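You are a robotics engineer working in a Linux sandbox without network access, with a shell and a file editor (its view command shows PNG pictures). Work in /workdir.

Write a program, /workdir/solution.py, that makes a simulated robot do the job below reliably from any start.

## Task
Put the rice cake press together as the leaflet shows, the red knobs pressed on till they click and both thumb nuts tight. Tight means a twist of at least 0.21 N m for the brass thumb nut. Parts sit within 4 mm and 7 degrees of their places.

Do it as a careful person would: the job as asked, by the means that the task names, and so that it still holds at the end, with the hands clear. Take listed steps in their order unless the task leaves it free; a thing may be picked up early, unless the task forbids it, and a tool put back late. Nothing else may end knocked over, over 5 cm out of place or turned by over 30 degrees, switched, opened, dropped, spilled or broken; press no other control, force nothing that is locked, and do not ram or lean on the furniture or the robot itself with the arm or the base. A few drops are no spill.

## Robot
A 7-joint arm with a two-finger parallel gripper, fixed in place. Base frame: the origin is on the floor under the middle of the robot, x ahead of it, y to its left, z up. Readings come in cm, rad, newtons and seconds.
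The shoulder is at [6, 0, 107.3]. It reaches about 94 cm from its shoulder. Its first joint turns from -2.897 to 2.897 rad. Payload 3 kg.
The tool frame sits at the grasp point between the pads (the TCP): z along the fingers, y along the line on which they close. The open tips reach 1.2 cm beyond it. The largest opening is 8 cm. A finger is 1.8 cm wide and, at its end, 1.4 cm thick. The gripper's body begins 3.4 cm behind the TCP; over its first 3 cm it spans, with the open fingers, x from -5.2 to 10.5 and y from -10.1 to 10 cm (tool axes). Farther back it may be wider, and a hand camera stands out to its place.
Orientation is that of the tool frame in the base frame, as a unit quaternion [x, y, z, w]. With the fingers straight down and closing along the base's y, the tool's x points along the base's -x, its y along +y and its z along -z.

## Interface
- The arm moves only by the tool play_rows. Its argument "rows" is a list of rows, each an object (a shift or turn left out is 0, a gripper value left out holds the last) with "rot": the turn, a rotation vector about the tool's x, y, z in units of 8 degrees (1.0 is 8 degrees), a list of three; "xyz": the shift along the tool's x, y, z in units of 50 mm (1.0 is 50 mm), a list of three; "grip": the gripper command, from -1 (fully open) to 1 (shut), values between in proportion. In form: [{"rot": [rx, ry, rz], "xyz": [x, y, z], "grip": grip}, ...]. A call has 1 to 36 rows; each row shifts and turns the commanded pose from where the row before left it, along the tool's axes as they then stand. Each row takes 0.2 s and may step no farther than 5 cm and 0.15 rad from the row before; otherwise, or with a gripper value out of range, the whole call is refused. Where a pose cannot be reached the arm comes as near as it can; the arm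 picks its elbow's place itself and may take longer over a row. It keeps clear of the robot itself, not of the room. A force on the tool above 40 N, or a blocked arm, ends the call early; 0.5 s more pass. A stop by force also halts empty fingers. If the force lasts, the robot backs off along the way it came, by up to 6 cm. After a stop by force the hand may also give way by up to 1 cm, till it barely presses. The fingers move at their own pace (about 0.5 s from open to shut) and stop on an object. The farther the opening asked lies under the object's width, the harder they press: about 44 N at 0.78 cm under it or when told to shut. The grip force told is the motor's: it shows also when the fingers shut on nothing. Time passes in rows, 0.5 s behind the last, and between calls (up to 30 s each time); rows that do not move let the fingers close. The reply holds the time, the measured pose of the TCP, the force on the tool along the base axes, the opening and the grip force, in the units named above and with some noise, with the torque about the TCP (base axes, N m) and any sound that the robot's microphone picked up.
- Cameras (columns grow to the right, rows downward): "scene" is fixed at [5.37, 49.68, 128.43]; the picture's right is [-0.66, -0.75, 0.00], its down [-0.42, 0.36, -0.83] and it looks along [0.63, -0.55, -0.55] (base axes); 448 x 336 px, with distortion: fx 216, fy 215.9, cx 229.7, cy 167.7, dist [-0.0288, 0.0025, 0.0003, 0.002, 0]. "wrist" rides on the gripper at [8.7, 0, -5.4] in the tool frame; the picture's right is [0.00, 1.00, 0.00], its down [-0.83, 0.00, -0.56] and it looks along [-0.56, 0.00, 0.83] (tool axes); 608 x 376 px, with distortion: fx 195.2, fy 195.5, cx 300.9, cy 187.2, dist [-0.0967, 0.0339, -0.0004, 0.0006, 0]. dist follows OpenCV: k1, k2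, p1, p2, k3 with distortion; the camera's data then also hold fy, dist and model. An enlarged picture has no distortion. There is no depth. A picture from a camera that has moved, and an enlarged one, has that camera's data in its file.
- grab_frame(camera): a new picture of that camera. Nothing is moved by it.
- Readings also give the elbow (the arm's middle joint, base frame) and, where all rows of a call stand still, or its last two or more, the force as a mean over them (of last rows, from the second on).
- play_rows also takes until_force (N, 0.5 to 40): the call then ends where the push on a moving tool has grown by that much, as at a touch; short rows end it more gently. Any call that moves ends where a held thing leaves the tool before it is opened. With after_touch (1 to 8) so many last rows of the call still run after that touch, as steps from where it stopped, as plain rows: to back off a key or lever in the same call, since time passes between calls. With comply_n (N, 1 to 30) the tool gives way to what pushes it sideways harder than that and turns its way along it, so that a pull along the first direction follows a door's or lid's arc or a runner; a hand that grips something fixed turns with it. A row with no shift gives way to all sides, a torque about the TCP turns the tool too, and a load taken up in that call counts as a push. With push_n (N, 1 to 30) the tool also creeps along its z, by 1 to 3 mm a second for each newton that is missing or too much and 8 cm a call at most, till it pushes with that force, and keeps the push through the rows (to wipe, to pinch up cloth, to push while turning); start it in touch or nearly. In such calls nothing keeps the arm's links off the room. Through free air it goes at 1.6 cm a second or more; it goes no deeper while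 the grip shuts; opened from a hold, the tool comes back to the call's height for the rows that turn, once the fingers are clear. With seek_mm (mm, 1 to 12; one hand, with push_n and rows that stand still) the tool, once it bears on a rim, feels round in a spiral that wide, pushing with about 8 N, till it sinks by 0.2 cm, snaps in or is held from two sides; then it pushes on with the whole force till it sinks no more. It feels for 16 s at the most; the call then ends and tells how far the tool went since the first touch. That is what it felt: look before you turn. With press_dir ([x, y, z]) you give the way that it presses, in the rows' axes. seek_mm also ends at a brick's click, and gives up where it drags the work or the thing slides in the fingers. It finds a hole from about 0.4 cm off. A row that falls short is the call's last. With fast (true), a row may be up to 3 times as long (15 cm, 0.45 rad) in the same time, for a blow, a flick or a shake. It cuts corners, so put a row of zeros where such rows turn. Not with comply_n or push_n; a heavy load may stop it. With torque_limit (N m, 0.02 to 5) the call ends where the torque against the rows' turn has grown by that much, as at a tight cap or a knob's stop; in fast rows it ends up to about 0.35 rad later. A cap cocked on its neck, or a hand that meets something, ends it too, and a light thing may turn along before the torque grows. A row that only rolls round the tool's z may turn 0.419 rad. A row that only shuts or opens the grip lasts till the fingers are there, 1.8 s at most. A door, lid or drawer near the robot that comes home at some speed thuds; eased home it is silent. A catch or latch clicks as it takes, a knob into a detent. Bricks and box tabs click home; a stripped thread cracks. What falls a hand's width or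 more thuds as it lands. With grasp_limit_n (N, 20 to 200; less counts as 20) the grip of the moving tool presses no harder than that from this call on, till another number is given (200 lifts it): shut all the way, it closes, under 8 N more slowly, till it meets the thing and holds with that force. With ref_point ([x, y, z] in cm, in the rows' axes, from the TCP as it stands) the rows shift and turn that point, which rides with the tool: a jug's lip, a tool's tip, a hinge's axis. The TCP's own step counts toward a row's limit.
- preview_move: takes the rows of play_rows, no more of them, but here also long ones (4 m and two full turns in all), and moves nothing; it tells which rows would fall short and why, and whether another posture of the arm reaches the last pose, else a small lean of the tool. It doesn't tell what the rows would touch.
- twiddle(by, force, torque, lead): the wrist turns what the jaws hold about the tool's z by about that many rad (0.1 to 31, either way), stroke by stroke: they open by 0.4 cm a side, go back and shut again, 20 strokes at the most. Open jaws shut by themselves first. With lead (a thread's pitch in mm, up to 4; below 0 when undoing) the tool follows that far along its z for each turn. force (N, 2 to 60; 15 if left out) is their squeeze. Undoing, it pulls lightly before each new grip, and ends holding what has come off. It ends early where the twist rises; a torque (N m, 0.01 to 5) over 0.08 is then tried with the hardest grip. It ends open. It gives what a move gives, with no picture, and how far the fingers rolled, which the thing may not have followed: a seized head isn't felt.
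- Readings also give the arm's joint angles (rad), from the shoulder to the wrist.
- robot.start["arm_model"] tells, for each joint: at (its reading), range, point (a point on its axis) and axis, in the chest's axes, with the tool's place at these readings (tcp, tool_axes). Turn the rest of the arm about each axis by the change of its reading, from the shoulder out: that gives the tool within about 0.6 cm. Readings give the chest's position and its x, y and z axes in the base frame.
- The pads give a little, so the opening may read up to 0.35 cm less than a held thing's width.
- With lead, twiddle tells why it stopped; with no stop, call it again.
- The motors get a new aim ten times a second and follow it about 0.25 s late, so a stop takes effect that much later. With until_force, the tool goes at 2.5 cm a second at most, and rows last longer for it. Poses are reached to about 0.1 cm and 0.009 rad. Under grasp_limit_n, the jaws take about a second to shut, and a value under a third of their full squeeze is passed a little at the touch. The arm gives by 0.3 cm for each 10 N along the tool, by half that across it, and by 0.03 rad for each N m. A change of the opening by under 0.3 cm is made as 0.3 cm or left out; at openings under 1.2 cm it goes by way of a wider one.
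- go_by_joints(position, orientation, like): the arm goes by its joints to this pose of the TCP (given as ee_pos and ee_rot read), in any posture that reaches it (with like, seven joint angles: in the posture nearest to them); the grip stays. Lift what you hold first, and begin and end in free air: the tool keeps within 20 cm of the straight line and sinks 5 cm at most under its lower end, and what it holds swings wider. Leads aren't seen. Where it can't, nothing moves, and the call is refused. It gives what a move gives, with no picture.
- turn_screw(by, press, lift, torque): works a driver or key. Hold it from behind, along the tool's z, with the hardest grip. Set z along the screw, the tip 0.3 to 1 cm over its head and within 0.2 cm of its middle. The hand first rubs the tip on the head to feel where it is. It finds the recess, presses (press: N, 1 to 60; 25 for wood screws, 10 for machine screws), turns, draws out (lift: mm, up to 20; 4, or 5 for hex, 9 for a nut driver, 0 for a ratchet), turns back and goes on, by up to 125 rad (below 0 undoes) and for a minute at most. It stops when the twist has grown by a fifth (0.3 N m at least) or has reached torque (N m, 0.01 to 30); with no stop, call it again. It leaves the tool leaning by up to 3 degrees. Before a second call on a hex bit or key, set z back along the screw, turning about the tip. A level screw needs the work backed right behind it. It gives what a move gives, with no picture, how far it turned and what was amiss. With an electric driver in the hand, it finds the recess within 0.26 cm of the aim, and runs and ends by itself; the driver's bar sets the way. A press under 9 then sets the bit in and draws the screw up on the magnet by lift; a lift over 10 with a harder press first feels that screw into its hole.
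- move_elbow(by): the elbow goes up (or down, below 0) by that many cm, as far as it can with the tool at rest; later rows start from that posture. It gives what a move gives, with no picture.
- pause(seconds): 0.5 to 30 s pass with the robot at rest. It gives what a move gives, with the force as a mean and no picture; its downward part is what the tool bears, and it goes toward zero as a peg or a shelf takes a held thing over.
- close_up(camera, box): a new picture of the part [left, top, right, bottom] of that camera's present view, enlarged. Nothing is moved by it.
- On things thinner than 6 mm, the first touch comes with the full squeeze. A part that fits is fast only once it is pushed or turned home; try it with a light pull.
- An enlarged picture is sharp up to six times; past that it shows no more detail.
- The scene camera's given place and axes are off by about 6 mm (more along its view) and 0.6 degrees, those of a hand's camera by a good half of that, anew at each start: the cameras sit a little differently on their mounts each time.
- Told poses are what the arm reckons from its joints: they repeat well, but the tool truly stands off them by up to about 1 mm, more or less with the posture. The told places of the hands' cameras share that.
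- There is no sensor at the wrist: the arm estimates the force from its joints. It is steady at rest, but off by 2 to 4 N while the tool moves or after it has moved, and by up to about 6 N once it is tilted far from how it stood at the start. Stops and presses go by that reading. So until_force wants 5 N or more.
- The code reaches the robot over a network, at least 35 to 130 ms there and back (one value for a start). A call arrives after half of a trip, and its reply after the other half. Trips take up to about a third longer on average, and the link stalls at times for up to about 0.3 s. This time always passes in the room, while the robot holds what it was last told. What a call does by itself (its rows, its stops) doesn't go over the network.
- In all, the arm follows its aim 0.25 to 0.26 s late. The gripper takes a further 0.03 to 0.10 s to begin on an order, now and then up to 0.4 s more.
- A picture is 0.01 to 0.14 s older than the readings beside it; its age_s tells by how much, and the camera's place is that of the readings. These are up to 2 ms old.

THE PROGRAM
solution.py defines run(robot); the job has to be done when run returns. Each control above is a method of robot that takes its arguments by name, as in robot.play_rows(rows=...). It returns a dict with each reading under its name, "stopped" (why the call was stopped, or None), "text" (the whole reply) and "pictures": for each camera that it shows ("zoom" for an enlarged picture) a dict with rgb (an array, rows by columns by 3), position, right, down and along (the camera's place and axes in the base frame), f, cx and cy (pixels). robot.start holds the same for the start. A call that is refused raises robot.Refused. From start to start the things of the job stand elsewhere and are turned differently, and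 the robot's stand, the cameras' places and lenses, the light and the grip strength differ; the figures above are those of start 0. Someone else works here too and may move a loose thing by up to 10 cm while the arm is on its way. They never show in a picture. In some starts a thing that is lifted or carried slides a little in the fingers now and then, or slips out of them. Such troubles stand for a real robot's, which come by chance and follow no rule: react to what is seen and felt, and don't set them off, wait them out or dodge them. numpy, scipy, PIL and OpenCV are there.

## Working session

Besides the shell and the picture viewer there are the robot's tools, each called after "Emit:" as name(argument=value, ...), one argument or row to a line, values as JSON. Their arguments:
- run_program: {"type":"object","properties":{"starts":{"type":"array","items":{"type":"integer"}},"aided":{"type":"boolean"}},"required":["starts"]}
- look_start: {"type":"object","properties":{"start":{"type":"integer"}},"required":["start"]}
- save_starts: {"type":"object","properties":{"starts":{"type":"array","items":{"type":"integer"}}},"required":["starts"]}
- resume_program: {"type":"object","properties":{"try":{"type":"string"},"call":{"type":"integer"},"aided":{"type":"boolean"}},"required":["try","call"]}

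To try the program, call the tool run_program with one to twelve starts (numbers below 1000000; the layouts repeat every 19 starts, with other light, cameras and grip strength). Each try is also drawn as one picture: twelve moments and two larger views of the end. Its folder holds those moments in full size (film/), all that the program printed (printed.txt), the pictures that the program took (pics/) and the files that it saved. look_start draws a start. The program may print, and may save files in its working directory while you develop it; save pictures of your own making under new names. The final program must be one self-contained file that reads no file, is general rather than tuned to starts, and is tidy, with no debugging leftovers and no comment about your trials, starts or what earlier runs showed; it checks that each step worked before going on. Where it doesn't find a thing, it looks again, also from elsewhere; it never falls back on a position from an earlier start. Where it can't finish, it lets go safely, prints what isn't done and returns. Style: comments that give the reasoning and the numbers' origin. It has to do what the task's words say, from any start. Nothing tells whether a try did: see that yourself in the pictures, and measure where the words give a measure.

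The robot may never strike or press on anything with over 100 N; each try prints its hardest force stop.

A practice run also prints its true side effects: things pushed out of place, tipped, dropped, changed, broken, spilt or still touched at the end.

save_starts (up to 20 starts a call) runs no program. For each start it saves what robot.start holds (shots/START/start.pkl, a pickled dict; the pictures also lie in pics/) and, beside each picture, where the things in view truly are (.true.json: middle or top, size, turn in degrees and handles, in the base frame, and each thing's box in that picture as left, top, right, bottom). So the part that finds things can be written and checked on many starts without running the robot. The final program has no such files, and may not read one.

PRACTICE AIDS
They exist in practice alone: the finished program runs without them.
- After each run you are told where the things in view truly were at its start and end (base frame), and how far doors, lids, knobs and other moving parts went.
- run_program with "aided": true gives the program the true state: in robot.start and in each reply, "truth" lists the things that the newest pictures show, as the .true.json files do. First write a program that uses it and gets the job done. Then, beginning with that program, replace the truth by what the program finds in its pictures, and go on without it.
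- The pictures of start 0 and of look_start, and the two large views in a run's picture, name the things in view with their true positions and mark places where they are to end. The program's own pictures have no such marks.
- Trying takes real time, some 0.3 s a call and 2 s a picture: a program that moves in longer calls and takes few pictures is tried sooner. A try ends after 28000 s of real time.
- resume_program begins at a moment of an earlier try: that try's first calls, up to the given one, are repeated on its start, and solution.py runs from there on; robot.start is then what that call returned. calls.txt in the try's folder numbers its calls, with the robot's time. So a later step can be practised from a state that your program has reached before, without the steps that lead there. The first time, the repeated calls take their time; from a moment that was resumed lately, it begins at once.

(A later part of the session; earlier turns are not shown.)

Emit:
run_program(
  starts=[1,2,3,4,5,6,8,12,13,14],
  aided=true,
)

```text
start 1: the program ran to its end; ended at 368 s after 238 calls; force stops 1, the hardest at 51 N; side effects: pr knob0 on the floor; pr top was dropped, not set down; pr ring1 was dropped, not set down; pr ring3 was dropped, not set down; pr nut0 was dropped, not set down; picture: runs/034_start1/film.png
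truly, at the start (base frame, cm): press base middle [45.3, 45.5, 81.1], turned 137.0 degrees; green mould plate middle [37.3, 37.6, 73.5], turned -45.0 degrees; yellow press bar middle [32.5, 32.4, 73.6], turned -47.0 degrees; wooden top bar middle [28.9, 28.6, 73.6], turned -45.0 degrees; steel mould ring middle [14.4, 44.9, 74.2], turned -25.0 degrees; white tamper middle [57.4, 24.7, 76.7], turned 96.0 degrees; steel mould ring middle [13.0, 56.1, 74.2], turned 79.0 degrees; white tamper middle [55.6, 1.8, 76.7], turned -139.0 degrees; steel mould ring middle [24.4, 82.1, 74.2], turned 71.0 degrees; white tamper middle [68.6, 34.1, 76.7], turned -109.0 degrees; steel mould ring middle [21.5, 52.6, 74.2], turned 127.0 degrees; white tamper middle [72.6, 16.3, 76.7], turned 76.0 degrees; guide tube middle [24.2, 70.5, 79.4], turned -50.0 degrees; guide tube middle [28.0, 65.9, 79.4], turned -50.0 degrees; red knob middle [61.0, 9.9, 73.9], turned 76.0 degrees; red knob middle [52.1, 10.3, 73.9], turned 103.0 degrees
truly, at the end (base frame, cm): press base middle [45.3, 45.5, 81.1], turned 137.0 degrees; green mould plate middle [37.3, 37.5, 73.5], turned -45.0 degrees; yellow press bar middle [32.4, 32.4, 73.6], turned -47.0 degrees; wooden top bar middle [38.1, 38.5, 77.1], turned -59.0 degrees; steel mould ring middle [14.4, 44.9, 74.2], turned -25.0 degrees; white tamper middle [43.0, 27.4, 75.1], turned 142.0 degrees; steel mould ring middle [26.2, 52.4, 75.3], turned 58.0 degrees; white tamper middle [55.6, 1.8, 76.7], turned -139.0 degrees; steel mould ring middle [24.4, 82.1, 74.2], turned 71.0 degrees; white tamper middle [62.2, 32.4, 76.7], turned -110.0 degrees; steel mould ring middle [22.9, 55.3, 74.2], turned 165.0 degrees; white tamper middle [64.5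, 10.4, 74.4], turned -1.0 degrees; guide tube middle [31.4, 49.0, 74.9], turned -75.0 degrees; guide tube middle [29.5, 39.8, 74.9], turned -40.0 degrees; red knob middle [61.5, 14.6, 74.1], turned -61.0 degrees; red knob middle [58.7, 47.8, 73.9], turned 80.0 degrees

start 2: the program ran to its end; ended at 290 s after 174 calls; force stops 0; side effects: pr knob0 on the floor; picture: runs/034_start2/film.png
truly, at the start (base frame, cm): press base middle [47.1, 35.8, 81.1], turned -42.0 degrees; green mould plate middle [38.9, 30.4, 73.5], turned -45.0 degrees; yellow press bar middle [27.3, 31.0, 73.6], turned -43.0 degrees; wooden top bar middle [28.1, 19.7, 73.6], turned -44.0 degrees; steel mould ring middle [9.3, 55.5, 74.2], turned -131.0 degrees; white tamper middle [52.9, 6.2, 76.7], turned 179.0 degrees; steel mould ring middle [20.5, 60.3, 74.2], turned 68.0 degrees; white tamper middle [73.7, 8.3, 76.7], turned -84.0 degrees; steel mould ring middle [25.4, 50.6, 74.2], turned 23.0 degrees; white tamper middle [57.1, 12.1, 76.7], turned 145.0 degrees; steel mould ring middle [15.9, 66.2, 74.2], turned -45.0 degrees; white tamper middle [58.5, -1.7, 76.7], turned -65.0 degrees; guide tube middle [33.0, 70.2, 79.4], turned -67.0 degrees; guide tube middle [35.4, 64.6, 79.4], turned -67.0 degrees; red knob middle [46.5, 9.0, 73.9], turned -71.0 degrees; red knob middle [69.9, 18.3, 73.9], turned -154.0 degrees
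truly, at the end (base frame, cm):

start 3: the program ran to its end; ended at 406 s after 253 calls; force stops 0; side effects: pr bar was dropped, not set down; pr ring2 was dropped, not set down; pr nut1 was dropped, not set down; pr ring3 was dropped, not set down; picture: runs/034_start3/film.png
truly, at the start (base frame, cm): press base middle [70.6, 8.0, 81.1], turned -93.0 degrees; green mould plate middle [60.4, 3.0, 73.5], turned -89.0 degrees; yellow press bar middle [52.7, 9.4, 73.6], turned -94.0 degrees; wooden top bar middle [44.5, 6.9, 73.6], turned -88.0 degrees; steel mould ring middle [49.7, 32.4, 74.2], turned 19.0 degrees; white tamper middle [45.4, -14.9, 76.7], turned -135.0 degrees; steel mould ring middle [67.9, 48.9, 74.2], turned -85.0 degrees; white tamper middle [59.3, -33.1, 76.7], turned -10.0 degrees; steel mould ring middle [44.5, 48.3, 74.2], turned 48.0 degrees; white tamper middle [74.5, -28.0, 76.7], turned 173.0 degrees; steel mould ring middle [58.0, 51.9, 74.2], turned -58.0 degrees; white tamper middle [52.0, -32.4, 76.7], turned -159.0 degrees; guide tube middle [63.8, 40.7, 79.4], turned -97.0 degrees; guide tube middle [63.0, 34.8, 79.4], turned -97.0 degrees; red knob middle [79.1, 6.8, 73.9], turned 51.0 degrees; red knob middle [61.2, -17.7, 73.9], turned -168.0 degrees
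truly, at the end (base frame, cm): press base middle [70.6, 8.0, 81.1], turned -93.0 degrees; green mould plate middle [60.3, 3.0, 73.5], turned -89.0 degrees; yellow press bar middle [54.5, 10.6, 73.6], turned -87.0 degrees; wooden top bar middle [44.5, 6.9, 73.6], turned -88.0 degrees; steel mould ring middle [49.7, 32.4, 74.2], turned 19.0 degrees; white tamper middle [45.4, -14.9, 76.7], turned -134.0 degrees; steel mould ring middle [67.9, 48.9, 74.2], turned -85.0 degrees; white tamper middle [48.5, -16.0, 74.4], turned 49.0 degrees; steel mould ring middle [52.5, 42.8, 74.2], turned 34.0 degrees; white tamper middle [80.5, -35.4, 74.3], turned -149.0 degrees; steel mould ring middle [62.1, 25.9, 74.9], turned -34.0 degrees; white tamper middle [54.9, -23.5, 76.7], turned -172.0 degrees; guide tube middle [58.2, 28.1, 73.7], turned -103.0 degrees; guide tube middle [60.7, 31.6, 73.7], turned -127.0 degrees; red knob middle [71.3, 2.4, 75.2], turned 58.0 degrees; red knob middle [63.9, -17.3, 73.9], turned -152.0 degrees

start 4: the program ran to its end; ended at 414 s after 264 calls; force stops 0; side effects: pr nut1 was dropped, not set down; pr top was dropped, not set down; pr ring1 was dropped, not set down; pr nut0 was dropped, not set down; pr ring2 was dropped, not set down; picture: runs/034_start4/film.png
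truly, at the start (base frame, cm): press base middle [47.7, 42.0, 81.1], turned -44.0 degrees; green mould plate middle [45.3, 30.1, 73.5], turned -46.0 degrees; yellow press bar middle [35.5, 28.7, 73.6], turned -44.0 degrees; wooden top bar middle [30.1, 25.7, 73.6], turned -41.0 degrees; steel mould ring middle [19.5, 70.0, 74.2], turned -69.0 degrees; white tamper middle [64.0, 13.7, 76.7], turned 87.0 degrees; steel mould ring middle [13.1, 58.7, 74.2], turned 103.0 degrees; white tamper middle [69.8, 6.7, 76.7], turned 16.0 degrees; steel mould ring middle [29.3, 45.5, 74.2], turned 19.0 degrees; white tamper middle [76.7, 18.7, 76.7], turned -152.0 degrees; steel mould ring middle [36.4, 73.1, 74.2], turned 176.0 degrees; white tamper middle [49.7, 12.7, 76.7], turned -68.0 degrees; guide tube middle [28.9, 62.9, 79.4], turned -38.0 degrees; guide tube middle [33.6, 59.2, 79.4], turned -38.0 degrees; red knob middle [69.6, 33.4, 73.9], turned 129.0 degrees; red knob middle [74.0, 11.7, 73.9], turned -69.0 degrees
truly, at the end (base frame, cm): press base middle [47.7, 42.0, 81.1], turned -44.0 degrees; green mould plate middle [45.1, 29.8, 73.5], turned -45.0 degrees; yellow press bar middle [35.5, 28.7, 73.6], turned -44.0 degrees; wooden top bar middle [39.2, 38.7, 74.8], turned -58.0 degrees; white tamper middle [56.5, 2.5, 74.4], turned -54.0 degrees; steel mould ring middle [23.6, 52.8, 74.2], turned 117.0 degrees; white tamper middle [63.3, 23.9, 76.7], turned 147.0 degrees; steel mould ring middle [37.6, 49.7, 75.5], turned -174.0 degrees; white tamper middle [69.1, 14.6, 76.7], turned -160.0 degrees; white tamper middle [49.7, 12.7, 76.7], turned -68.0 degrees; guide tube middle [28.3, 56.6, 73.7], turned -147.0 degrees; guide tube middle [46.2, 53.1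, 74.6], turned -46.0 degrees; red knob middle [55.0, 30.6, 75.4], turned 120.0 degrees; red knob middle [48.2, 33.4, 74.1], turned 167.0 degrees; red knob middle [66.7, 23.1, 73.9], turned -87.0 degrees; red knob middle [90.7, 9.3, 73.9], turned -95.0 degrees

start 5: the program ran to its end; ended at 382 s after 246 calls; force stops 1, the hardest at 56 N; side effects: pr tamper2 on the floor; picture: runs/034_start5/film.png
truly, at the start (base frame, cm): press base middle [53.8, -32.8, 81.1], turned -135.0 degrees; green mould plate middle [46.0, -25.9, 73.5], turned -136.0 degrees; yellow press bar middle [38.8, -22.4, 73.6], turned -134.0 degrees; wooden top bar middle [37.5, -14.1, 73.6], turned -129.0 degrees; steel mould ring middle [74.6, 11.0, 74.2], turned 80.0 degrees; white tamper middle [16.3, -31.2, 76.7], turned 90.0 degrees; steel mould ring middle [60.0, -8.1, 74.2], turned -62.0 degrees; white tamper middle [4.1, -39.6, 76.7], turned -119.0 degrees; steel mould ring middle [91.5, -10.2, 74.2], turned 21.0 degrees; white tamper middle [14.4, -42.5, 76.7], turned -107.0 degrees; steel mould ring middle [72.5, 0.3, 74.2], turned -129.0 degrees; white tamper middle [27.4, -41.5, 76.7], turned -26.0 degrees; guide tube middle [77.1, -13.0, 79.4], turned -120.0 degrees; guide tube middle [74.1, -18.2, 79.4], turned -120.0 degrees; red knob middle [43.1, -52.5, 73.9], turned -94.0 degrees; red knob middle [24.0, -60.9, 73.9], turned -152.0 degrees
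truly, at the end (base frame, cm): press base middle [53.8, -32.8, 81.1], turned -135.0 degrees; green mould plate middle [45.8, -25.7, 73.5], turned -136.0 degrees; yellow press bar middle [39.2, -22.8, 73.6], turned -137.0 degrees; wooden top bar middle [37.2, -13.6, 73.6], turned -129.0 degrees; white tamper middle [43.9, -15.9, 75.1], turned 92.0 degrees; white tamper middle [4.1, -39.6, 76.7], turned -119.0 degrees; white tamper middle [34.1, -27.5, 75.1], turned -138.0 degrees; guide tube middle [65.5, -33.6, 73.7], turned -21.0 degrees; red knob middle [43.1, -52.5, 73.9], turned -94.0 degrees; red knob middle [35.1, -60.3, 74.1], turned 137.0 degrees; red knob middle [36.9, -43.5, 73.9], turned 158.0 degrees; red knob middle [24.7, -63.8, 74.1], turned -144.0 degrees; brass thumb nut middle [68.6, -32.8, 73.8], turned 3.0 degrees; leaflet middle [68.4, -53.3, 86.3], turned -139.0 degrees; narrow pale slat middle [12.7, -67.2, 73.6], turned -136.0 degrees; narrow pale slat middle [9.5, -70.4, 73.6], turned -135.0 degrees

start 6: the program ran to its end; ended at 428 s after 276 calls; force stops 1, the hardest at 52 N; side effects: none; picture: runs/034_start6/film.png
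truly, at the start (base frame, cm): press base middle [50.9, 48.2, 81.1], turned -49.0 degrees; green mould plate middle [44.6, 38.5, 73.5], turned -45.0 degrees; yellow press bar middle [41.5, 31.5, 73.6], turned -42.0 degrees; wooden top bar middle [35.3, 29.4, 73.6], turned -46.0 degrees; steel mould ring middle [11.8, 57.6, 74.2], turned 66.0 degrees; white tamper middle [54.8, 12.8, 76.7], turned -50.0 degrees; steel mould ring middle [18.6, 44.0, 74.2], turned 179.0 degrees; white tamper middle [70.5, 5.3, 76.7], turned 43.0 degrees; steel mould ring middle [31.2, 64.9, 74.2], turned -27.0 degrees; white tamper middle [59.3, 5.2, 76.7], turned -65.0 degrees; steel mould ring middle [24.1, 59.6, 74.2], turned 24.0 degrees; white tamper middle [70.5, 27.1, 76.7], turned 135.0 degrees; guide tube middle [34.7, 76.7, 79.4], turned -36.0 degrees; guide tube middle [39.5, 73.1, 79.4], turned -36.0 degrees; red knob middle [64.7, 47.2, 73.9], turned -108.0 degrees; red knob middle [65.4, 23.1, 73.9], turned -110.0 degrees
truly, at the end (base frame, cm): press base middle [50.9, 48.2, 81.1], turned -49.0 degrees; green mould plate middle [44.5, 38.5, 73.5], turned -45.0 degrees; yellow press bar middle [41.5, 31.5, 73.6], turned -42.0 degrees; wooden top bar middle [33.6, 28.3, 73.6], turned -41.0 degrees; steel mould ring middle [20.0, 57.3, 74.2], turned 38.0 degrees; white tamper middle [73.9, 15.1, 74.4], turned 136.0 degrees; steel mould ring middle [18.6, 44.0, 74.2], turned 179.0 degrees; white tamper middle [43.5, 34.2, 74.9], turned -80.0 degrees; steel mould ring middle [31.1, 64.9, 74.2], turned -27.0 degrees; white tamper middle [59.3, 5.2, 76.7], turned -65.0 degrees; steel mould ring middle [29.2, 56.5, 74.2], turned 20.0 degrees; white tamper middle [75.7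, 32.3, 74.4], turned 14.0 degrees; guide tube middle [50.8, 59.8, 74.5], turned -66.0 degrees; guide tube middle [34.4, 63.9, 73.7], turned 171.0 degrees; red knob middle [59.7, 40.1, 75.2], turned -89.0 degrees; red knob middle [55.9, 33.0, 73.9], turned 99.0 degrees
the pictures of the plate do not agree; trying again

start 8: the program ran to its end; ended at 374 s after 228 calls; force stops 0; side effects: none; picture: runs/034_start8/film.png
truly, at the start (base frame, cm): press base middle [67.9, 31.4, 81.1], turned -45.0 degrees; green mould plate middle [41.6, 42.8, 73.5], turned 134.0 degrees; yellow press bar middle [37.5, 35.0, 73.6], turned -42.0 degrees; wooden top bar middle [32.1, 31.7, 73.6], turned -44.0 degrees; steel mould ring middle [11.8, 69.6, 74.2], turned -167.0 degrees; white tamper middle [52.9, 20.7, 76.7], turned -37.0 degrees; steel mould ring middle [18.9, 64.3, 74.2], turned 179.0 degrees; white tamper middle [66.4, 15.8, 76.7], turned -29.0 degrees; steel mould ring middle [25.6, 56.6, 74.2], turned -132.0 degrees; white tamper middle [58.4, 7.8, 76.7], turned -66.0 degrees; steel mould ring middle [33.0, 76.3, 74.2], turned 163.0 degrees; white tamper middle [74.1, 12.6, 76.7], turned 30.0 degrees; guide tube middle [27.6, 69.9, 79.4], turned -51.0 degrees; guide tube middle [31.3, 65.2, 79.4], turned -51.0 degrees; red knob middle [74.8, 39.3, 73.9], turned 88.0 degrees; red knob middle [79.1, 41.8, 73.9], turned 15.0 degrees
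truly, at the end (base frame, cm): press base middle [67.9, 31.4, 81.1], turned -45.0 degrees; green mould plate middle [41.3, 42.2, 73.5], turned 134.0 degrees; yellow press bar middle [37.5, 35.0, 73.6], turned -42.0 degrees; wooden top bar middle [32.1, 31.7, 73.6], turned -44.0 degrees; steel mould ring middle [27.6, 63.4, 74.9], turned 20.0 degrees; white tamper middle [72.5, 19.7, 75.2], turned 113.0 degrees; steel mould ring middle [48.6, 45.8, 74.2], turned -176.0 degrees; white tamper middle [75.2, 18.9, 75.2], turned 154.0 degrees; steel mould ring middle [25.6, 56.6, 74.2], turned -132.0 degrees; white tamper middle [58.4, 7.8, 76.7], turned -66.0 degrees; steel mould ring middle [33.0, 76.3, 74.2], turned 163.0 degrees; white tamper middle [68.0, 4.6, 74.3], turned -144.0 degrees; guide tube middle [32.5, 55.6, 74.7], turned -65.0 degrees; guide tube middle [39.2, 67.0, 73.7], turned -29.0 degrees; red knob middle [68.7, 28.0, 75.4], turned 109.0 degrees; red knob middle [79.1, 41.8, 73.9], turned 15.0 degrees

start 12: the program ran to its end; ended at 418 s after 262 calls; force stops 0; side effects: none; picture: runs/034_start12/film.png
truly, at the start (base frame, cm): press base middle [67.2, 8.3, 81.1], turned -101.0 degrees; green mould plate middle [54.0, 9.0, 73.5], turned -90.0 degrees; yellow press bar middle [45.4, 8.0, 73.6], turned -91.0 degrees; wooden top bar middle [38.8, 5.6, 73.6], turned -88.0 degrees; steel mould ring middle [39.7, 30.7, 74.2], turned 162.0 degrees; white tamper middle [64.0, -14.4, 76.7], turned 53.0 degrees; steel mould ring middle [48.4, 30.7, 74.2], turned -91.0 degrees; white tamper middle [52.6, -30.1, 76.7], turned 113.0 degrees; steel mould ring middle [40.6, 47.9, 74.2], turned 87.0 degrees; white tamper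 middle [46.5, -13.7, 76.7], turned 123.0 degrees; steel mould ring middle [49.7, 44.3, 74.2], turned -11.0 degrees; white tamper middle [63.3, -27.3, 76.7], turned 173.0 degrees; guide tube middle [61.7, 38.8, 79.4], turned -99.0 degrees; guide tube middle [60.8, 32.9, 79.4], turned -99.0 degrees; red knob middle [72.1, -18.2, 73.9], turned 146.0 degrees; red knob middle [52.8, -22.8, 73.9], turned -126.0 degrees
truly, at the end (base frame, cm): press base middle [67.2, 8.3, 81.1], turned -101.0 degrees; green mould plate middle [53.9, 9.0, 73.5], turned -90.0 degrees; yellow press bar middle [45.4, 8.0, 73.6], turned -91.0 degrees; wooden top bar middle [58.6, 3.1, 75.0], turned -106.0 degrees; steel mould ring middle [39.7, 30.7, 74.2], turned 162.0 degrees; white tamper middle [71.0, -19.4, 76.7], turned 83.0 degrees; steel mould ring middle [48.4, 30.7, 74.2], turned -91.0 degrees; white tamper middle [53.4, 2.5, 74.9], turned -152.0 degrees; steel mould ring middle [54.1, 34.8, 75.4], turned 116.0 degrees; white tamper middle [46.5, -13.7, 76.7], turned 123.0 degrees; white tamper middle [75.3, -15.4, 76.7], turned 143.0 degrees; guide tube middle [72.3, 30.5, 73.7], turned -130.0 degrees; guide tube middle [55.0, 16.2, 74.7], turned 50.0 degrees; red knob middle [72.7, -24.7, 73.9], turned 33.0 degrees; red knob middle [64.4, 1.6, 75.2], turned -135.0 degrees; red knob middle [60.8, 4.3, 74.1], turned -30.0 degrees

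start 13: the program ran to its end; ended at 372 s after 241 calls; force stops 0; side effects: pr tamper3 on the floor; pr nut1 was dropped, not set down; pr ring3 was dropped, not set down; pr top was dropped, not set down; pr nut0 was dropped, not set down; picture: runs/034_start13/film.png
truly, at the start (base frame, cm): press base middle [45.3, 38.5, 81.1], turned -42.0 degrees; green mould plate middle [38.7, 29.7, 73.5], turned -48.0 degrees; yellow press bar middle [33.4, 24.9, 73.6], turned -45.0 degrees; wooden top bar middle [28.8, 20.9, 73.6], turned -49.0 degrees; steel mould ring middle [12.3, 37.7, 74.2], turned -161.0 degrees; white tamper middle [52.3, 12.7, 76.7], turned 137.0 degrees; steel mould ring middle [3.1, 46.6, 74.2], turned -162.0 degrees; white tamper middle [64.9, 18.2, 76.7], turned 81.0 degrees; steel mould ring middle [10.1, 54.5, 74.2], turned 140.0 degrees; white tamper middle [59.0, 3.9, 76.7], turned -40.0 degrees; steel mould ring middle [18.4, 49.2, 74.2], turned -15.0 degrees; white tamper middle [70.6, 9.2, 76.7], turned 52.0 degrees; guide tube middle [22.3, 58.6, 79.4], turned -13.0 degrees; guide tube middle [28.1, 57.2, 79.4], turned -13.0 degrees; red knob middle [54.3, 6.8, 73.9], turned -149.0 degrees; red knob middle [56.1, 19.0, 73.9], turned 107.0 degrees
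truly, at the end (base frame, cm): press base middle [45.3, 38.5, 81.1], turned -42.0 degrees; green mould plate middle [38.0, 29.2, 73.5], turned -51.0 degrees; yellow press bar middle [33.3, 24.9, 73.6], turned -45.0 degrees; wooden top bar middle [40.5, 31.7, 76.0], turned -62.0 degrees; steel mould ring middle [12.3, 37.7, 74.2], turned -161.0 degrees; white tamper middle [57.4, 16.4, 76.7], turned -16.0 degrees; steel mould ring middle [3.1, 46.6, 74.2], turned -162.0 degrees; white tamper middle [66.6, 19.6, 76.7], turned 76.0 degrees; steel mould ring middle [17.5, 55.0, 74.8], turned 118.0 degrees; white tamper middle [50.3, 22.8, 76.7], turned -60.0 degrees; steel mould ring middle [33.3, 48.8, 75.5], turned 4.0 degrees; guide tube middle [23.3, 48.3, 73.7], turned -131.0 degrees; guide tube middle [28.1, 57.2, 79.4], turned -13.0 degrees; red knob middle [59.7, 26.5, 73.9], turned -150.0 degrees; red knob middle [57.7, 31.4, 75.4], turned 43.0 degrees; red knob middle [51.5, 38.0, 75.4], turned -104.0 degrees

start 14: the program ran to its end; ended at 404 s after 254 calls; force stops 0; side effects: pr bar was dropped, not set down; pr nut0 was dropped, not set down; pr ring2 was dropped, not set down; pr nut1 was dropped, not set down; picture: runs/034_start14/film.png
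truly, at the start (base frame, cm): press base middle [60.9, 29.7, 81.1], turned -43.0 degrees; green mould plate middle [52.8, 24.1, 73.5], turned -46.0 degrees; yellow press bar middle [51.7, 14.1, 73.6], turned -50.0 degrees; wooden top bar middle [33.7, 21.1, 73.6], turned -46.0 degrees; steel mould ring middle [43.0, 68.3, 74.2], turned -30.0 degrees; white tamper middle [66.4, -2.5, 76.7], turned 51.0 degrees; steel mould ring middle [30.5, 44.8, 74.2], turned -124.0 degrees; white tamper middle [87.1, 4.2, 76.7], turned 140.0 degrees; steel mould ring middle [36.6, 39.9, 74.2], turned -42.0 degrees; white tamper middle [87.8, 13.2, 76.7], turned -110.0 degrees; steel mould ring middle [13.9, 48.0, 74.2], turned 99.0 degrees; white tamper middle [79.3, 8.0, 76.7], turned 119.0 degrees; guide tube middle [40.9, 54.6, 79.4], turned -42.0 degrees; guide tube middle [45.4, 50.6, 79.4], turned -42.0 degrees; red knob middle [82.4, 18.2, 73.9], turned 68.0 degrees; red knob middle [57.9, -2.1, 73.9], turned 175.0 degrees
truly, at the end (base frame, cm): press base middle [60.9, 29.7, 81.1], turned -43.0 degrees; green mould plate middle [52.8, 24.1, 73.5], turned -46.0 degrees; yellow press bar middle [55.1, 20.6, 74.6], turned -48.0 degrees; wooden top bar middle [33.5, 20.9, 73.6], turned -47.0 degrees; steel mould ring middle [43.0, 68.3, 74.2], turned -30.0 degrees; white tamper middle [66.4, -2.5, 76.7], turned 51.0 degrees; steel mould ring middle [30.6, 45.5, 74.2], turned -121.0 degrees; white tamper middle [87.4, 3.9, 76.7], turned 162.0 degrees; steel mould ring middle [45.2, 14.1, 74.2], turned -6.0 degrees; white tamper middle [67.5, 32.5, 74.4], turned -152.0 degrees; steel mould ring middle [13.9, 48.0, 74.2], turned 99.0 degrees; white tamper middle [83.9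, 11.6, 74.4], turned -113.0 degrees; guide tube middle [48.6, 53.1, 73.7], turned -137.0 degrees; guide tube middle [50.6, 48.0, 74.4], turned 64.0 degrees; red knob middle [89.2, 18.3, 73.9], turned 12.0 degrees; red knob middle [54.6, 14.6, 74.1], turned 148.0 degrees
```

```bash
cd /workdir; ls; wc -l src/*.py dev/*.py; ls runs | tail -15
```

```text
dev
pics
runs
shots
solution.py
src
src_bak1
src_bak2
src_bak3
src_bak4
start0
states
v
   143 src/10_head.py
   178 src/20_view.py
   208 src/40_fit.py
   134 src/45_find.py
   183 src/50_room.py
    87 src/55_grasps.py
   244 src/60_arm.py
   231 src/70_scout.py
   425 src/80_job.py
    54 dev/base.py
     9 dev/build.py
    24 dev/e1.py
    48 dev/e2.py
    29 dev/exp_settle.py
    31 dev/exp_survey.py
     8 dev/ext.py
    61 dev/geo.py
    34 dev/geo2.py
    22 dev/geo3.py
    31 dev/lib.py
    56 dev/mc.py
    16 dev/mkstate.py
    14 dev/mont.py
    20 dev/montage0.py
    22 dev/ov.py
    41 dev/sim.py
     8 dev/t1.py
    13 dev/t10.py
    20 dev/t11.py
    24 dev/t12.py
    17 dev/t13.py
    13 dev/t14.py
    19 dev/t15.py
     8 dev/t16.py
    18 dev/t17.py
    21 dev/t2.py
     6 dev/t3.py
     6 dev/t3b.py
    13 dev/t4.py
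    20 dev/t5.py
    14 dev/t6.py
    10 dev/t7.py
    23 dev/t8.py
    19 dev/t9.py
    84 dev/tail.py
    11 dev/truth.py
  2720 total
033_start5
033_start6
033_start7
033_start8
033_start9
034_start1
034_start12
034_start13
034_start14
034_start2
034_start3
034_start4
034_start5
034_start6
034_start8
```

```bash
cd /workdir; cat src/10_head.py src/20_view.py
```

```text
"""Puts the rice cake press together as its leaflet shows.

Lengths are in cm, angles in degrees unless said otherwise, places in the base frame. The parts'
sizes were measured in enlarged pictures; where the parts lie is always found by looking.
"""
import copy
import itertools

import cv2
import numpy as np
from scipy import ndimage
from scipy.optimize import least_squares
from scipy.spatial import cKDTree
from scipy.spatial.transform import Rotation

X, Y, UP = np.eye(3)
TABLE = 73.0                                # height of the work table's top
SHOULDER = np.array([6.0, 0.0, 107.3])

# A part's own frame has its origin in the middle of its underside, z up and x along a bar.
POST_X = (-15.2, 15.2)
POSTS = np.outer(POST_X, X)
CUP_X = (-10.2, -3.4, 3.4, 10.2)
# flat parts: length, width, thickness, holes as (place along the bar, radius)
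SLABS = {
    "base": (35.0, 8.5, 1.3, []),
    "plate": (33.6, 6.0, 1.0, [(x, 0.465) for x in POST_X] + [(x, 2.447) for x in CUP_X]),
    "press bar": (33.6, 3.2, 1.2, [(x, 0.88) for x in POST_X] + [(x, 0.49) for x in CUP_X]),
    "top bar": (33.6, 2.4, 1.2, [(x, 0.475) for x in POST_X]),
    "holder": (10.0, 4.0, 1.2, []),
}
# round parts: their steps from the foot up, as (radius, height of the step's top)
TURNED = {
    "ring": [(2.39, 2.4)],
    "tamper": [(2.12, 1.6), (0.9, 5.0), (0.4, 7.4)],
    "tube": [(0.8, 10.5)],
    "knob": [(1.09, 1.9)],
    "nut": [(0.8, 0.6), (1.43, 1.6)],
    "post": [(0.4, 16.2)],                  # measured from the base's underside
    "peg": [(0.4, 4.0)],                    # a tube stands on each of the holder's two, 6 cm apart
}
# where each part is taken: the height of the fingertips over its foot
TIPS = {"plate": 0.25, "press bar": 0.25, "top bar": 0.25, "knob": 0.3, "nut": 0.45,
        "ring": 1.2,                        # the tips stay over the plate, which is 1 cm thick
        "tamper": 3.35,                     # by the shaft, with the pin's tip clear of the palm
        "tube": 8.0}                        # near its top, since the post will stand out of it
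# The leaflet's steps: the part, its places along the base, and the heights of its foot over the
# table at which it meets what it goes onto and at which it is home. At 14 cm a post's thread ends
# in the shoulder of its shank.
STEPS = {
    "plate": ((0.0,), (16.2, 14.0), 1.3),
    "ring": (CUP_X, (2.3,), 1.3),
    "tamper": (CUP_X, (3.7,), 1.3),
    "tube": (POST_X, (16.2, 14.0), 2.3),
    "press bar": ((0.0,), (16.2, 12.8, 8.7), 6.3),
    "knob": (CUP_X, (8.7,), 7.5),
    "top bar": ((0.0,), (16.2, 14.0), 12.8),
    "nut": (POST_X, (16.2,), 14.0),
}


def heading(yaw):
    return np.array([np.cos(np.radians(yaw)), np.sin(np.radians(yaw)), 0.0])


def bearing(vector):
    return float(np.degrees(np.arctan2(vector[1], vector[0])))


def azimuth(p):
    return bearing(p - SHOULDER)


def about_z(yaw):
    return Rotation.from_rotvec(np.multiply.outer(np.radians(yaw), UP))


def wrap(angle, low=-180.0, period=360.0):
    return (angle - low) % period + low


def at_height(p, z):
    return np.array([p[0], p[1], z], float)


def flat_distance(a, b):
    return float(np.hypot(a[0] - b[0], a[1] - b[1]))


def height_of(kind):
    return SLABS[kind][2] if kind in SLABS else TURNED[kind][-1][1]


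def width_of(kind, tips=None):
    """How wide a part is for fingers that reach down to `tips` over its foot."""
    if kind in SLABS:
        return SLABS[kind][1]
    return 2 * max(radius for radius, top in TURNED[kind] if top > (TIPS[kind] if tips is None else tips))


def hand_down(yaw, tilt=0.0):
    """Fingers down. The camera looks toward `yaw`; `tilt` swings the fingertips that way."""
    return about_z(yaw) * Rotation.from_rotvec(np.multiply.outer(np.radians(180.0 - tilt), [0.0, 1.0, 0.0]))


class Pose:
    """A place and a turn."""

    def __init__(self, place=(0.0, 0.0, 0.0), turn=Rotation.identity()):
        self.place = np.array(place, float)
        self.turn = turn

    def __mul__(self, other):
        return Pose(self.apply(other.place), self.turn * other.turn)

    def apply(self, points):
        return np.asarray(points) @ self.turn.as_matrix().T + self.place

    def inv(self):
        return Pose(-self.turn.inv().apply(self.place), self.turn.inv())

    def shifted(self, by):
        return Pose(self.place + by, self.turn)

    def nudged(self, twist):
        """Shifted and turned in its own axes by six numbers (cm and rad)."""
        return self * Pose(twist[:3], Rotation.from_rotvec(twist[3:]))

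    def axis(self, index):
        return self.turn.as_matrix()[:, index]

    @property
    def yaw(self):
        """Read off the y axis, which stays level when the hand tilts."""
        return wrap(bearing(self.axis(1)) - 90.0)

    @property
    def tilt(self):
        return float(np.degrees(np.arcsin(self.axis(2) @ heading(self.yaw))))


def standing(place, yaw=0.0):
    return Pose(place, about_z(yaw))


# ---------------------------------------------------------------- pictures

# Colour mixes that are zero on the table's wood in light or shade, once a picture is divided by
# the wood's colour. Being linear, they keep an edge where it is under blur.
WHITE = np.array([-1.0, 0.0, 1.0], np.float32)
GREEN = np.array([-1.0, 1.0, 0.0], np.float32)
RED = -GREEN
YELLOW = np.array([0.5, 0.5, -1.0], np.float32)
BRIGHT = np.array([1.0, 1.0, 1.0], np.float32) / 3
ANY = np.zeros(3, np.float32)               # stands for a change of any colour, either way
PALM_EDGE = (2.6, 0.0, -3.2)                # in the tool frame, with 2 mm to spare


def sample(image, pixels):
    pixels = np.clip(pixels, -9, 9999).astype(np.float32)
    return cv2.remap(image, pixels[..., 0], pixels[..., 1], cv2.INTER_LINEAR, borderMode=cv2.BORDER_REPLICATE)


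def told_pose(picture):
    axes = np.stack([picture[name] for name in ("right", "down", "along")], 1)
    return Pose(picture["position"], Rotation.from_matrix(axes))


def wood_colour(rgb):
    """The table's colour in a picture: the commonest brown."""
    px = cv2.blur(np.asarray(rgb, np.float32), (3, 3))[::3, ::3].reshape(-1, 3) + 1.0
    hue = np.log(px[:, :2] / px[:, 1:])
    brown = (hue[:, 0] > 0.12) & (hue[:, 0] < 0.6) & (hue[:, 1] > 0.22) & (hue[:, 1] < 0.85) & (px[:, 1] > 40)
    if brown.sum() < 200:
        return np.array([160.0, 120.0, 76.0], np.float32)
    px, hue = px[brown], hue[brown]
    middle = np.median(hue, axis=0)
    for _ in range(4):
        near = np.linalg.norm(hue - middle, axis=1) < 0.06
        if near.any():
            middle = hue[near].mean(axis=0)
    return np.median(px[near] if near.any() else px, axis=0).astype(np.float32)


def exposure(image):
    """How bright the table comes out in this picture, since the camera sets its own exposure."""
    px = image[::4, ::4].reshape(-1, 3)
    bright = px @ BRIGHT
    table = np.ptp(px, axis=1) < 0.12 * bright
    return float(np.clip(np.percentile(bright[table], 60), 0.6, 1.4)) if table.mean() > 0.1 else 1.0


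class View:
    """A picture, scaled by the table's colour, with the pose of its camera (right, down, along)."""

    def __init__(self, picture, camera, wood, tool=None):
        self.image = np.asarray(picture["rgb"], np.float32) / wood
        self.image /= exposure(self.image)
        self.camera = camera
        self.tool = tool                    # where the hand stood, if the camera rides on it
        self.focal = np.array([picture["f"], picture.get("fy", picture["f"])], float)
        self.centre = np.array([picture["cx"], picture["cy"]], float)
        self.dist = picture.get("dist")

    @property
    def place(self):
        return self.camera.place

    def slopes(self, points):
        d = (points - self.place) @ self.camera.turn.as_matrix()
        return d[..., :2] / np.maximum(d[..., 2:], 1e-3)

    def project(self, points):
        s = self.slopes(points)
        if self.dist is not None:
            s = np.clip(s, -5.0, 5.0)
            k1, k2, p1, p2, _ = self.dist
            x, y = s[..., 0], s[..., 1]
            r2 = x * x + y * y
            k = 1 + k1 * r2 + k2 * r2 * r2
            s = np.stack([x * k + 2 * p1 * x * y + p2 * (r2 + 2 * x * x),
                          y * k + 2 * p2 * x * y + p1 * (r2 + 2 * y * y)], -1)
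        return self.centre + self.focal * s

    def grain(self, points):
        """The size of a pixel at these points."""
        return ((points - self.place) @ self.camera.axis(2)) / self.focal[0]

    def holds(self, points, margin=2.0):
        """Which points lie within the picture's frame, and short of the palm, which fills its lower end."""
        uv, slopes = self.project(points), self.slopes(points)
        size = np.array(self.image.shape[1::-1])
        palm = np.inf if self.tool is None else self.slopes(self.tool.apply(PALM_EDGE))[1]
        return ((uv > margin) & (uv < size - 1 - margin) & (np.abs(slopes) < 2.0)).all(-1) & (slopes[..., 1] < palm)

    def shows(self, points):
        """Which points lie in the picture and above the part of it that the fingers take up."""
        seen = self.holds(points)
        return seen if self.tool is None else seen & (self.slopes(points)[..., 1] < 0.24)

    def colours(self, points):
        """The picture's colours at a two-dimensional array of points."""
        return sample(self.image, self.project(points))


class Plan:
    """A level plane as seen from straight above, each place from the view most nearly over it."""

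    def __init__(self, views, middle, z, half, step):
        self.step = step
        self.corner = at_height(middle, z) - [half, half, 0.0]
        ticks = np.arange(0.0, 2 * half + step / 2, step, dtype=np.float32)
        self.points = self.corner + np.stack([*np.meshgrid(ticks, ticks), np.zeros((len(ticks),) * 2)], -1)
        self.image = np.ones(self.points.shape, np.float32)
        self.slant = np.full(self.points.shape[:2], np.inf)
        for view in views:
            slant = np.linalg.norm(self.points[..., :2] - view.place[:2], axis=-1) / (view.place[2] - z)
            better = view.shows(self.points) & (slant < self.slant)
            self.image[better] = view.colours(self.points)[better]
            self.slant[better] = slant[better]
        self.seen = np.isfinite(self.slant)
        self.bright = self.image @ BRIGHT

    def hue(self, mix):
        """How much of a colour each place has, whatever its light."""
        return (self.image @ mix) / (self.bright + 0.1)

    def point(self, col, row):
        return self.corner + [col * self.step, row * self.step, 0.0]

    def sample(self, field, points):
        cells = (np.asarray(points)[..., :2] - self.corner[:2]) / self.step
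        return ndimage.map_coordinates(field.astype(np.float32), [cells[..., 1], cells[..., 0]], order=1)

    def kernel(self, inner, outer):
        n = int(outer / self.step) + 1
        r = np.hypot(*np.mgrid[-n:n + 1, -n:n + 1]) * self.step
        return ((r >= inner) & (r <= outer)).astype(np.uint8)

    def around(self, field, inner, outer):
        """The mean of a field over a ring about each place."""
        kernel = self.kernel(inner, outer).astype(np.float32)
        return cv2.filter2D(field.astype(np.float32), -1, kernel / kernel.sum())

    def opened(self, mask, radius):
        return cv2.morphologyEx(mask.astype(np.uint8), cv2.MORPH_OPEN, self.kernel(0, radius))

    def closed(self, mask, radius):
        return cv2.morphologyEx(mask.astype(np.uint8), cv2.MORPH_CLOSE, self.kernel(0, radius))

    def peaks(self, score, least, apart):
        """Places and scores of the local maxima; a flat top counts by its middle."""
        score = np.where(self.seen, score, 0).astype(np.float32)
        size = 2 * int(apart / self.step) + 1
        top = (score > least) & (score > cv2.dilate(score, np.ones((size, size), np.uint8)) - 0.02)
        count, labels, _, middles = cv2.connectedComponentsWithStats(top.astype(np.uint8))
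        found = sorted(((float(score[labels == i].max()), *middles[i]) for i in range(1, count)), reverse=True)
        kept = []
        for value, col, row in found:
            if all(flat_distance(self.point(col, row), p) > apart for p, _ in kept):
                kept.append((self.point(col, row), value))
        return kept

    def patches(self, mask):
        """Middle, yaw, length, width and area of each patch of a mask."""
        for outline in cv2.findContours(mask.astype(np.uint8), cv2.RETR_EXTERNAL, cv2.CHAIN_APPROX_SIMPLE)[0]:
            (col, row), (a, b), yaw = cv2.minAreaRect(outline)
            yield (self.point(col, row), yaw if a > b else yaw + 90, (max(a, b) + 1) * self.step,
                   (min(a, b) + 1) * self.step, cv2.contourArea(outline) * self.step ** 2)

    def wood(self):
        return self.seen & (np.abs(self.hue(WHITE)) < 0.22) & (np.abs(self.hue(GREEN)) < 0.22)

    def neutral(self):
        """White plastic, paper and bare steel."""
        return (self.hue(WHITE) > 0.24) & (np.abs(self.hue(GREEN) - 0.15) < 0.2)

    def brassy(self):
        """Yellow paint and brass, which glints greenish pale."""
        green = self.hue(GREEN)
        return (self.hue(YELLOW) + 1.5 * green > 0.25) & (green < 0.35) & (self.hue(WHITE) < 0.15)
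```

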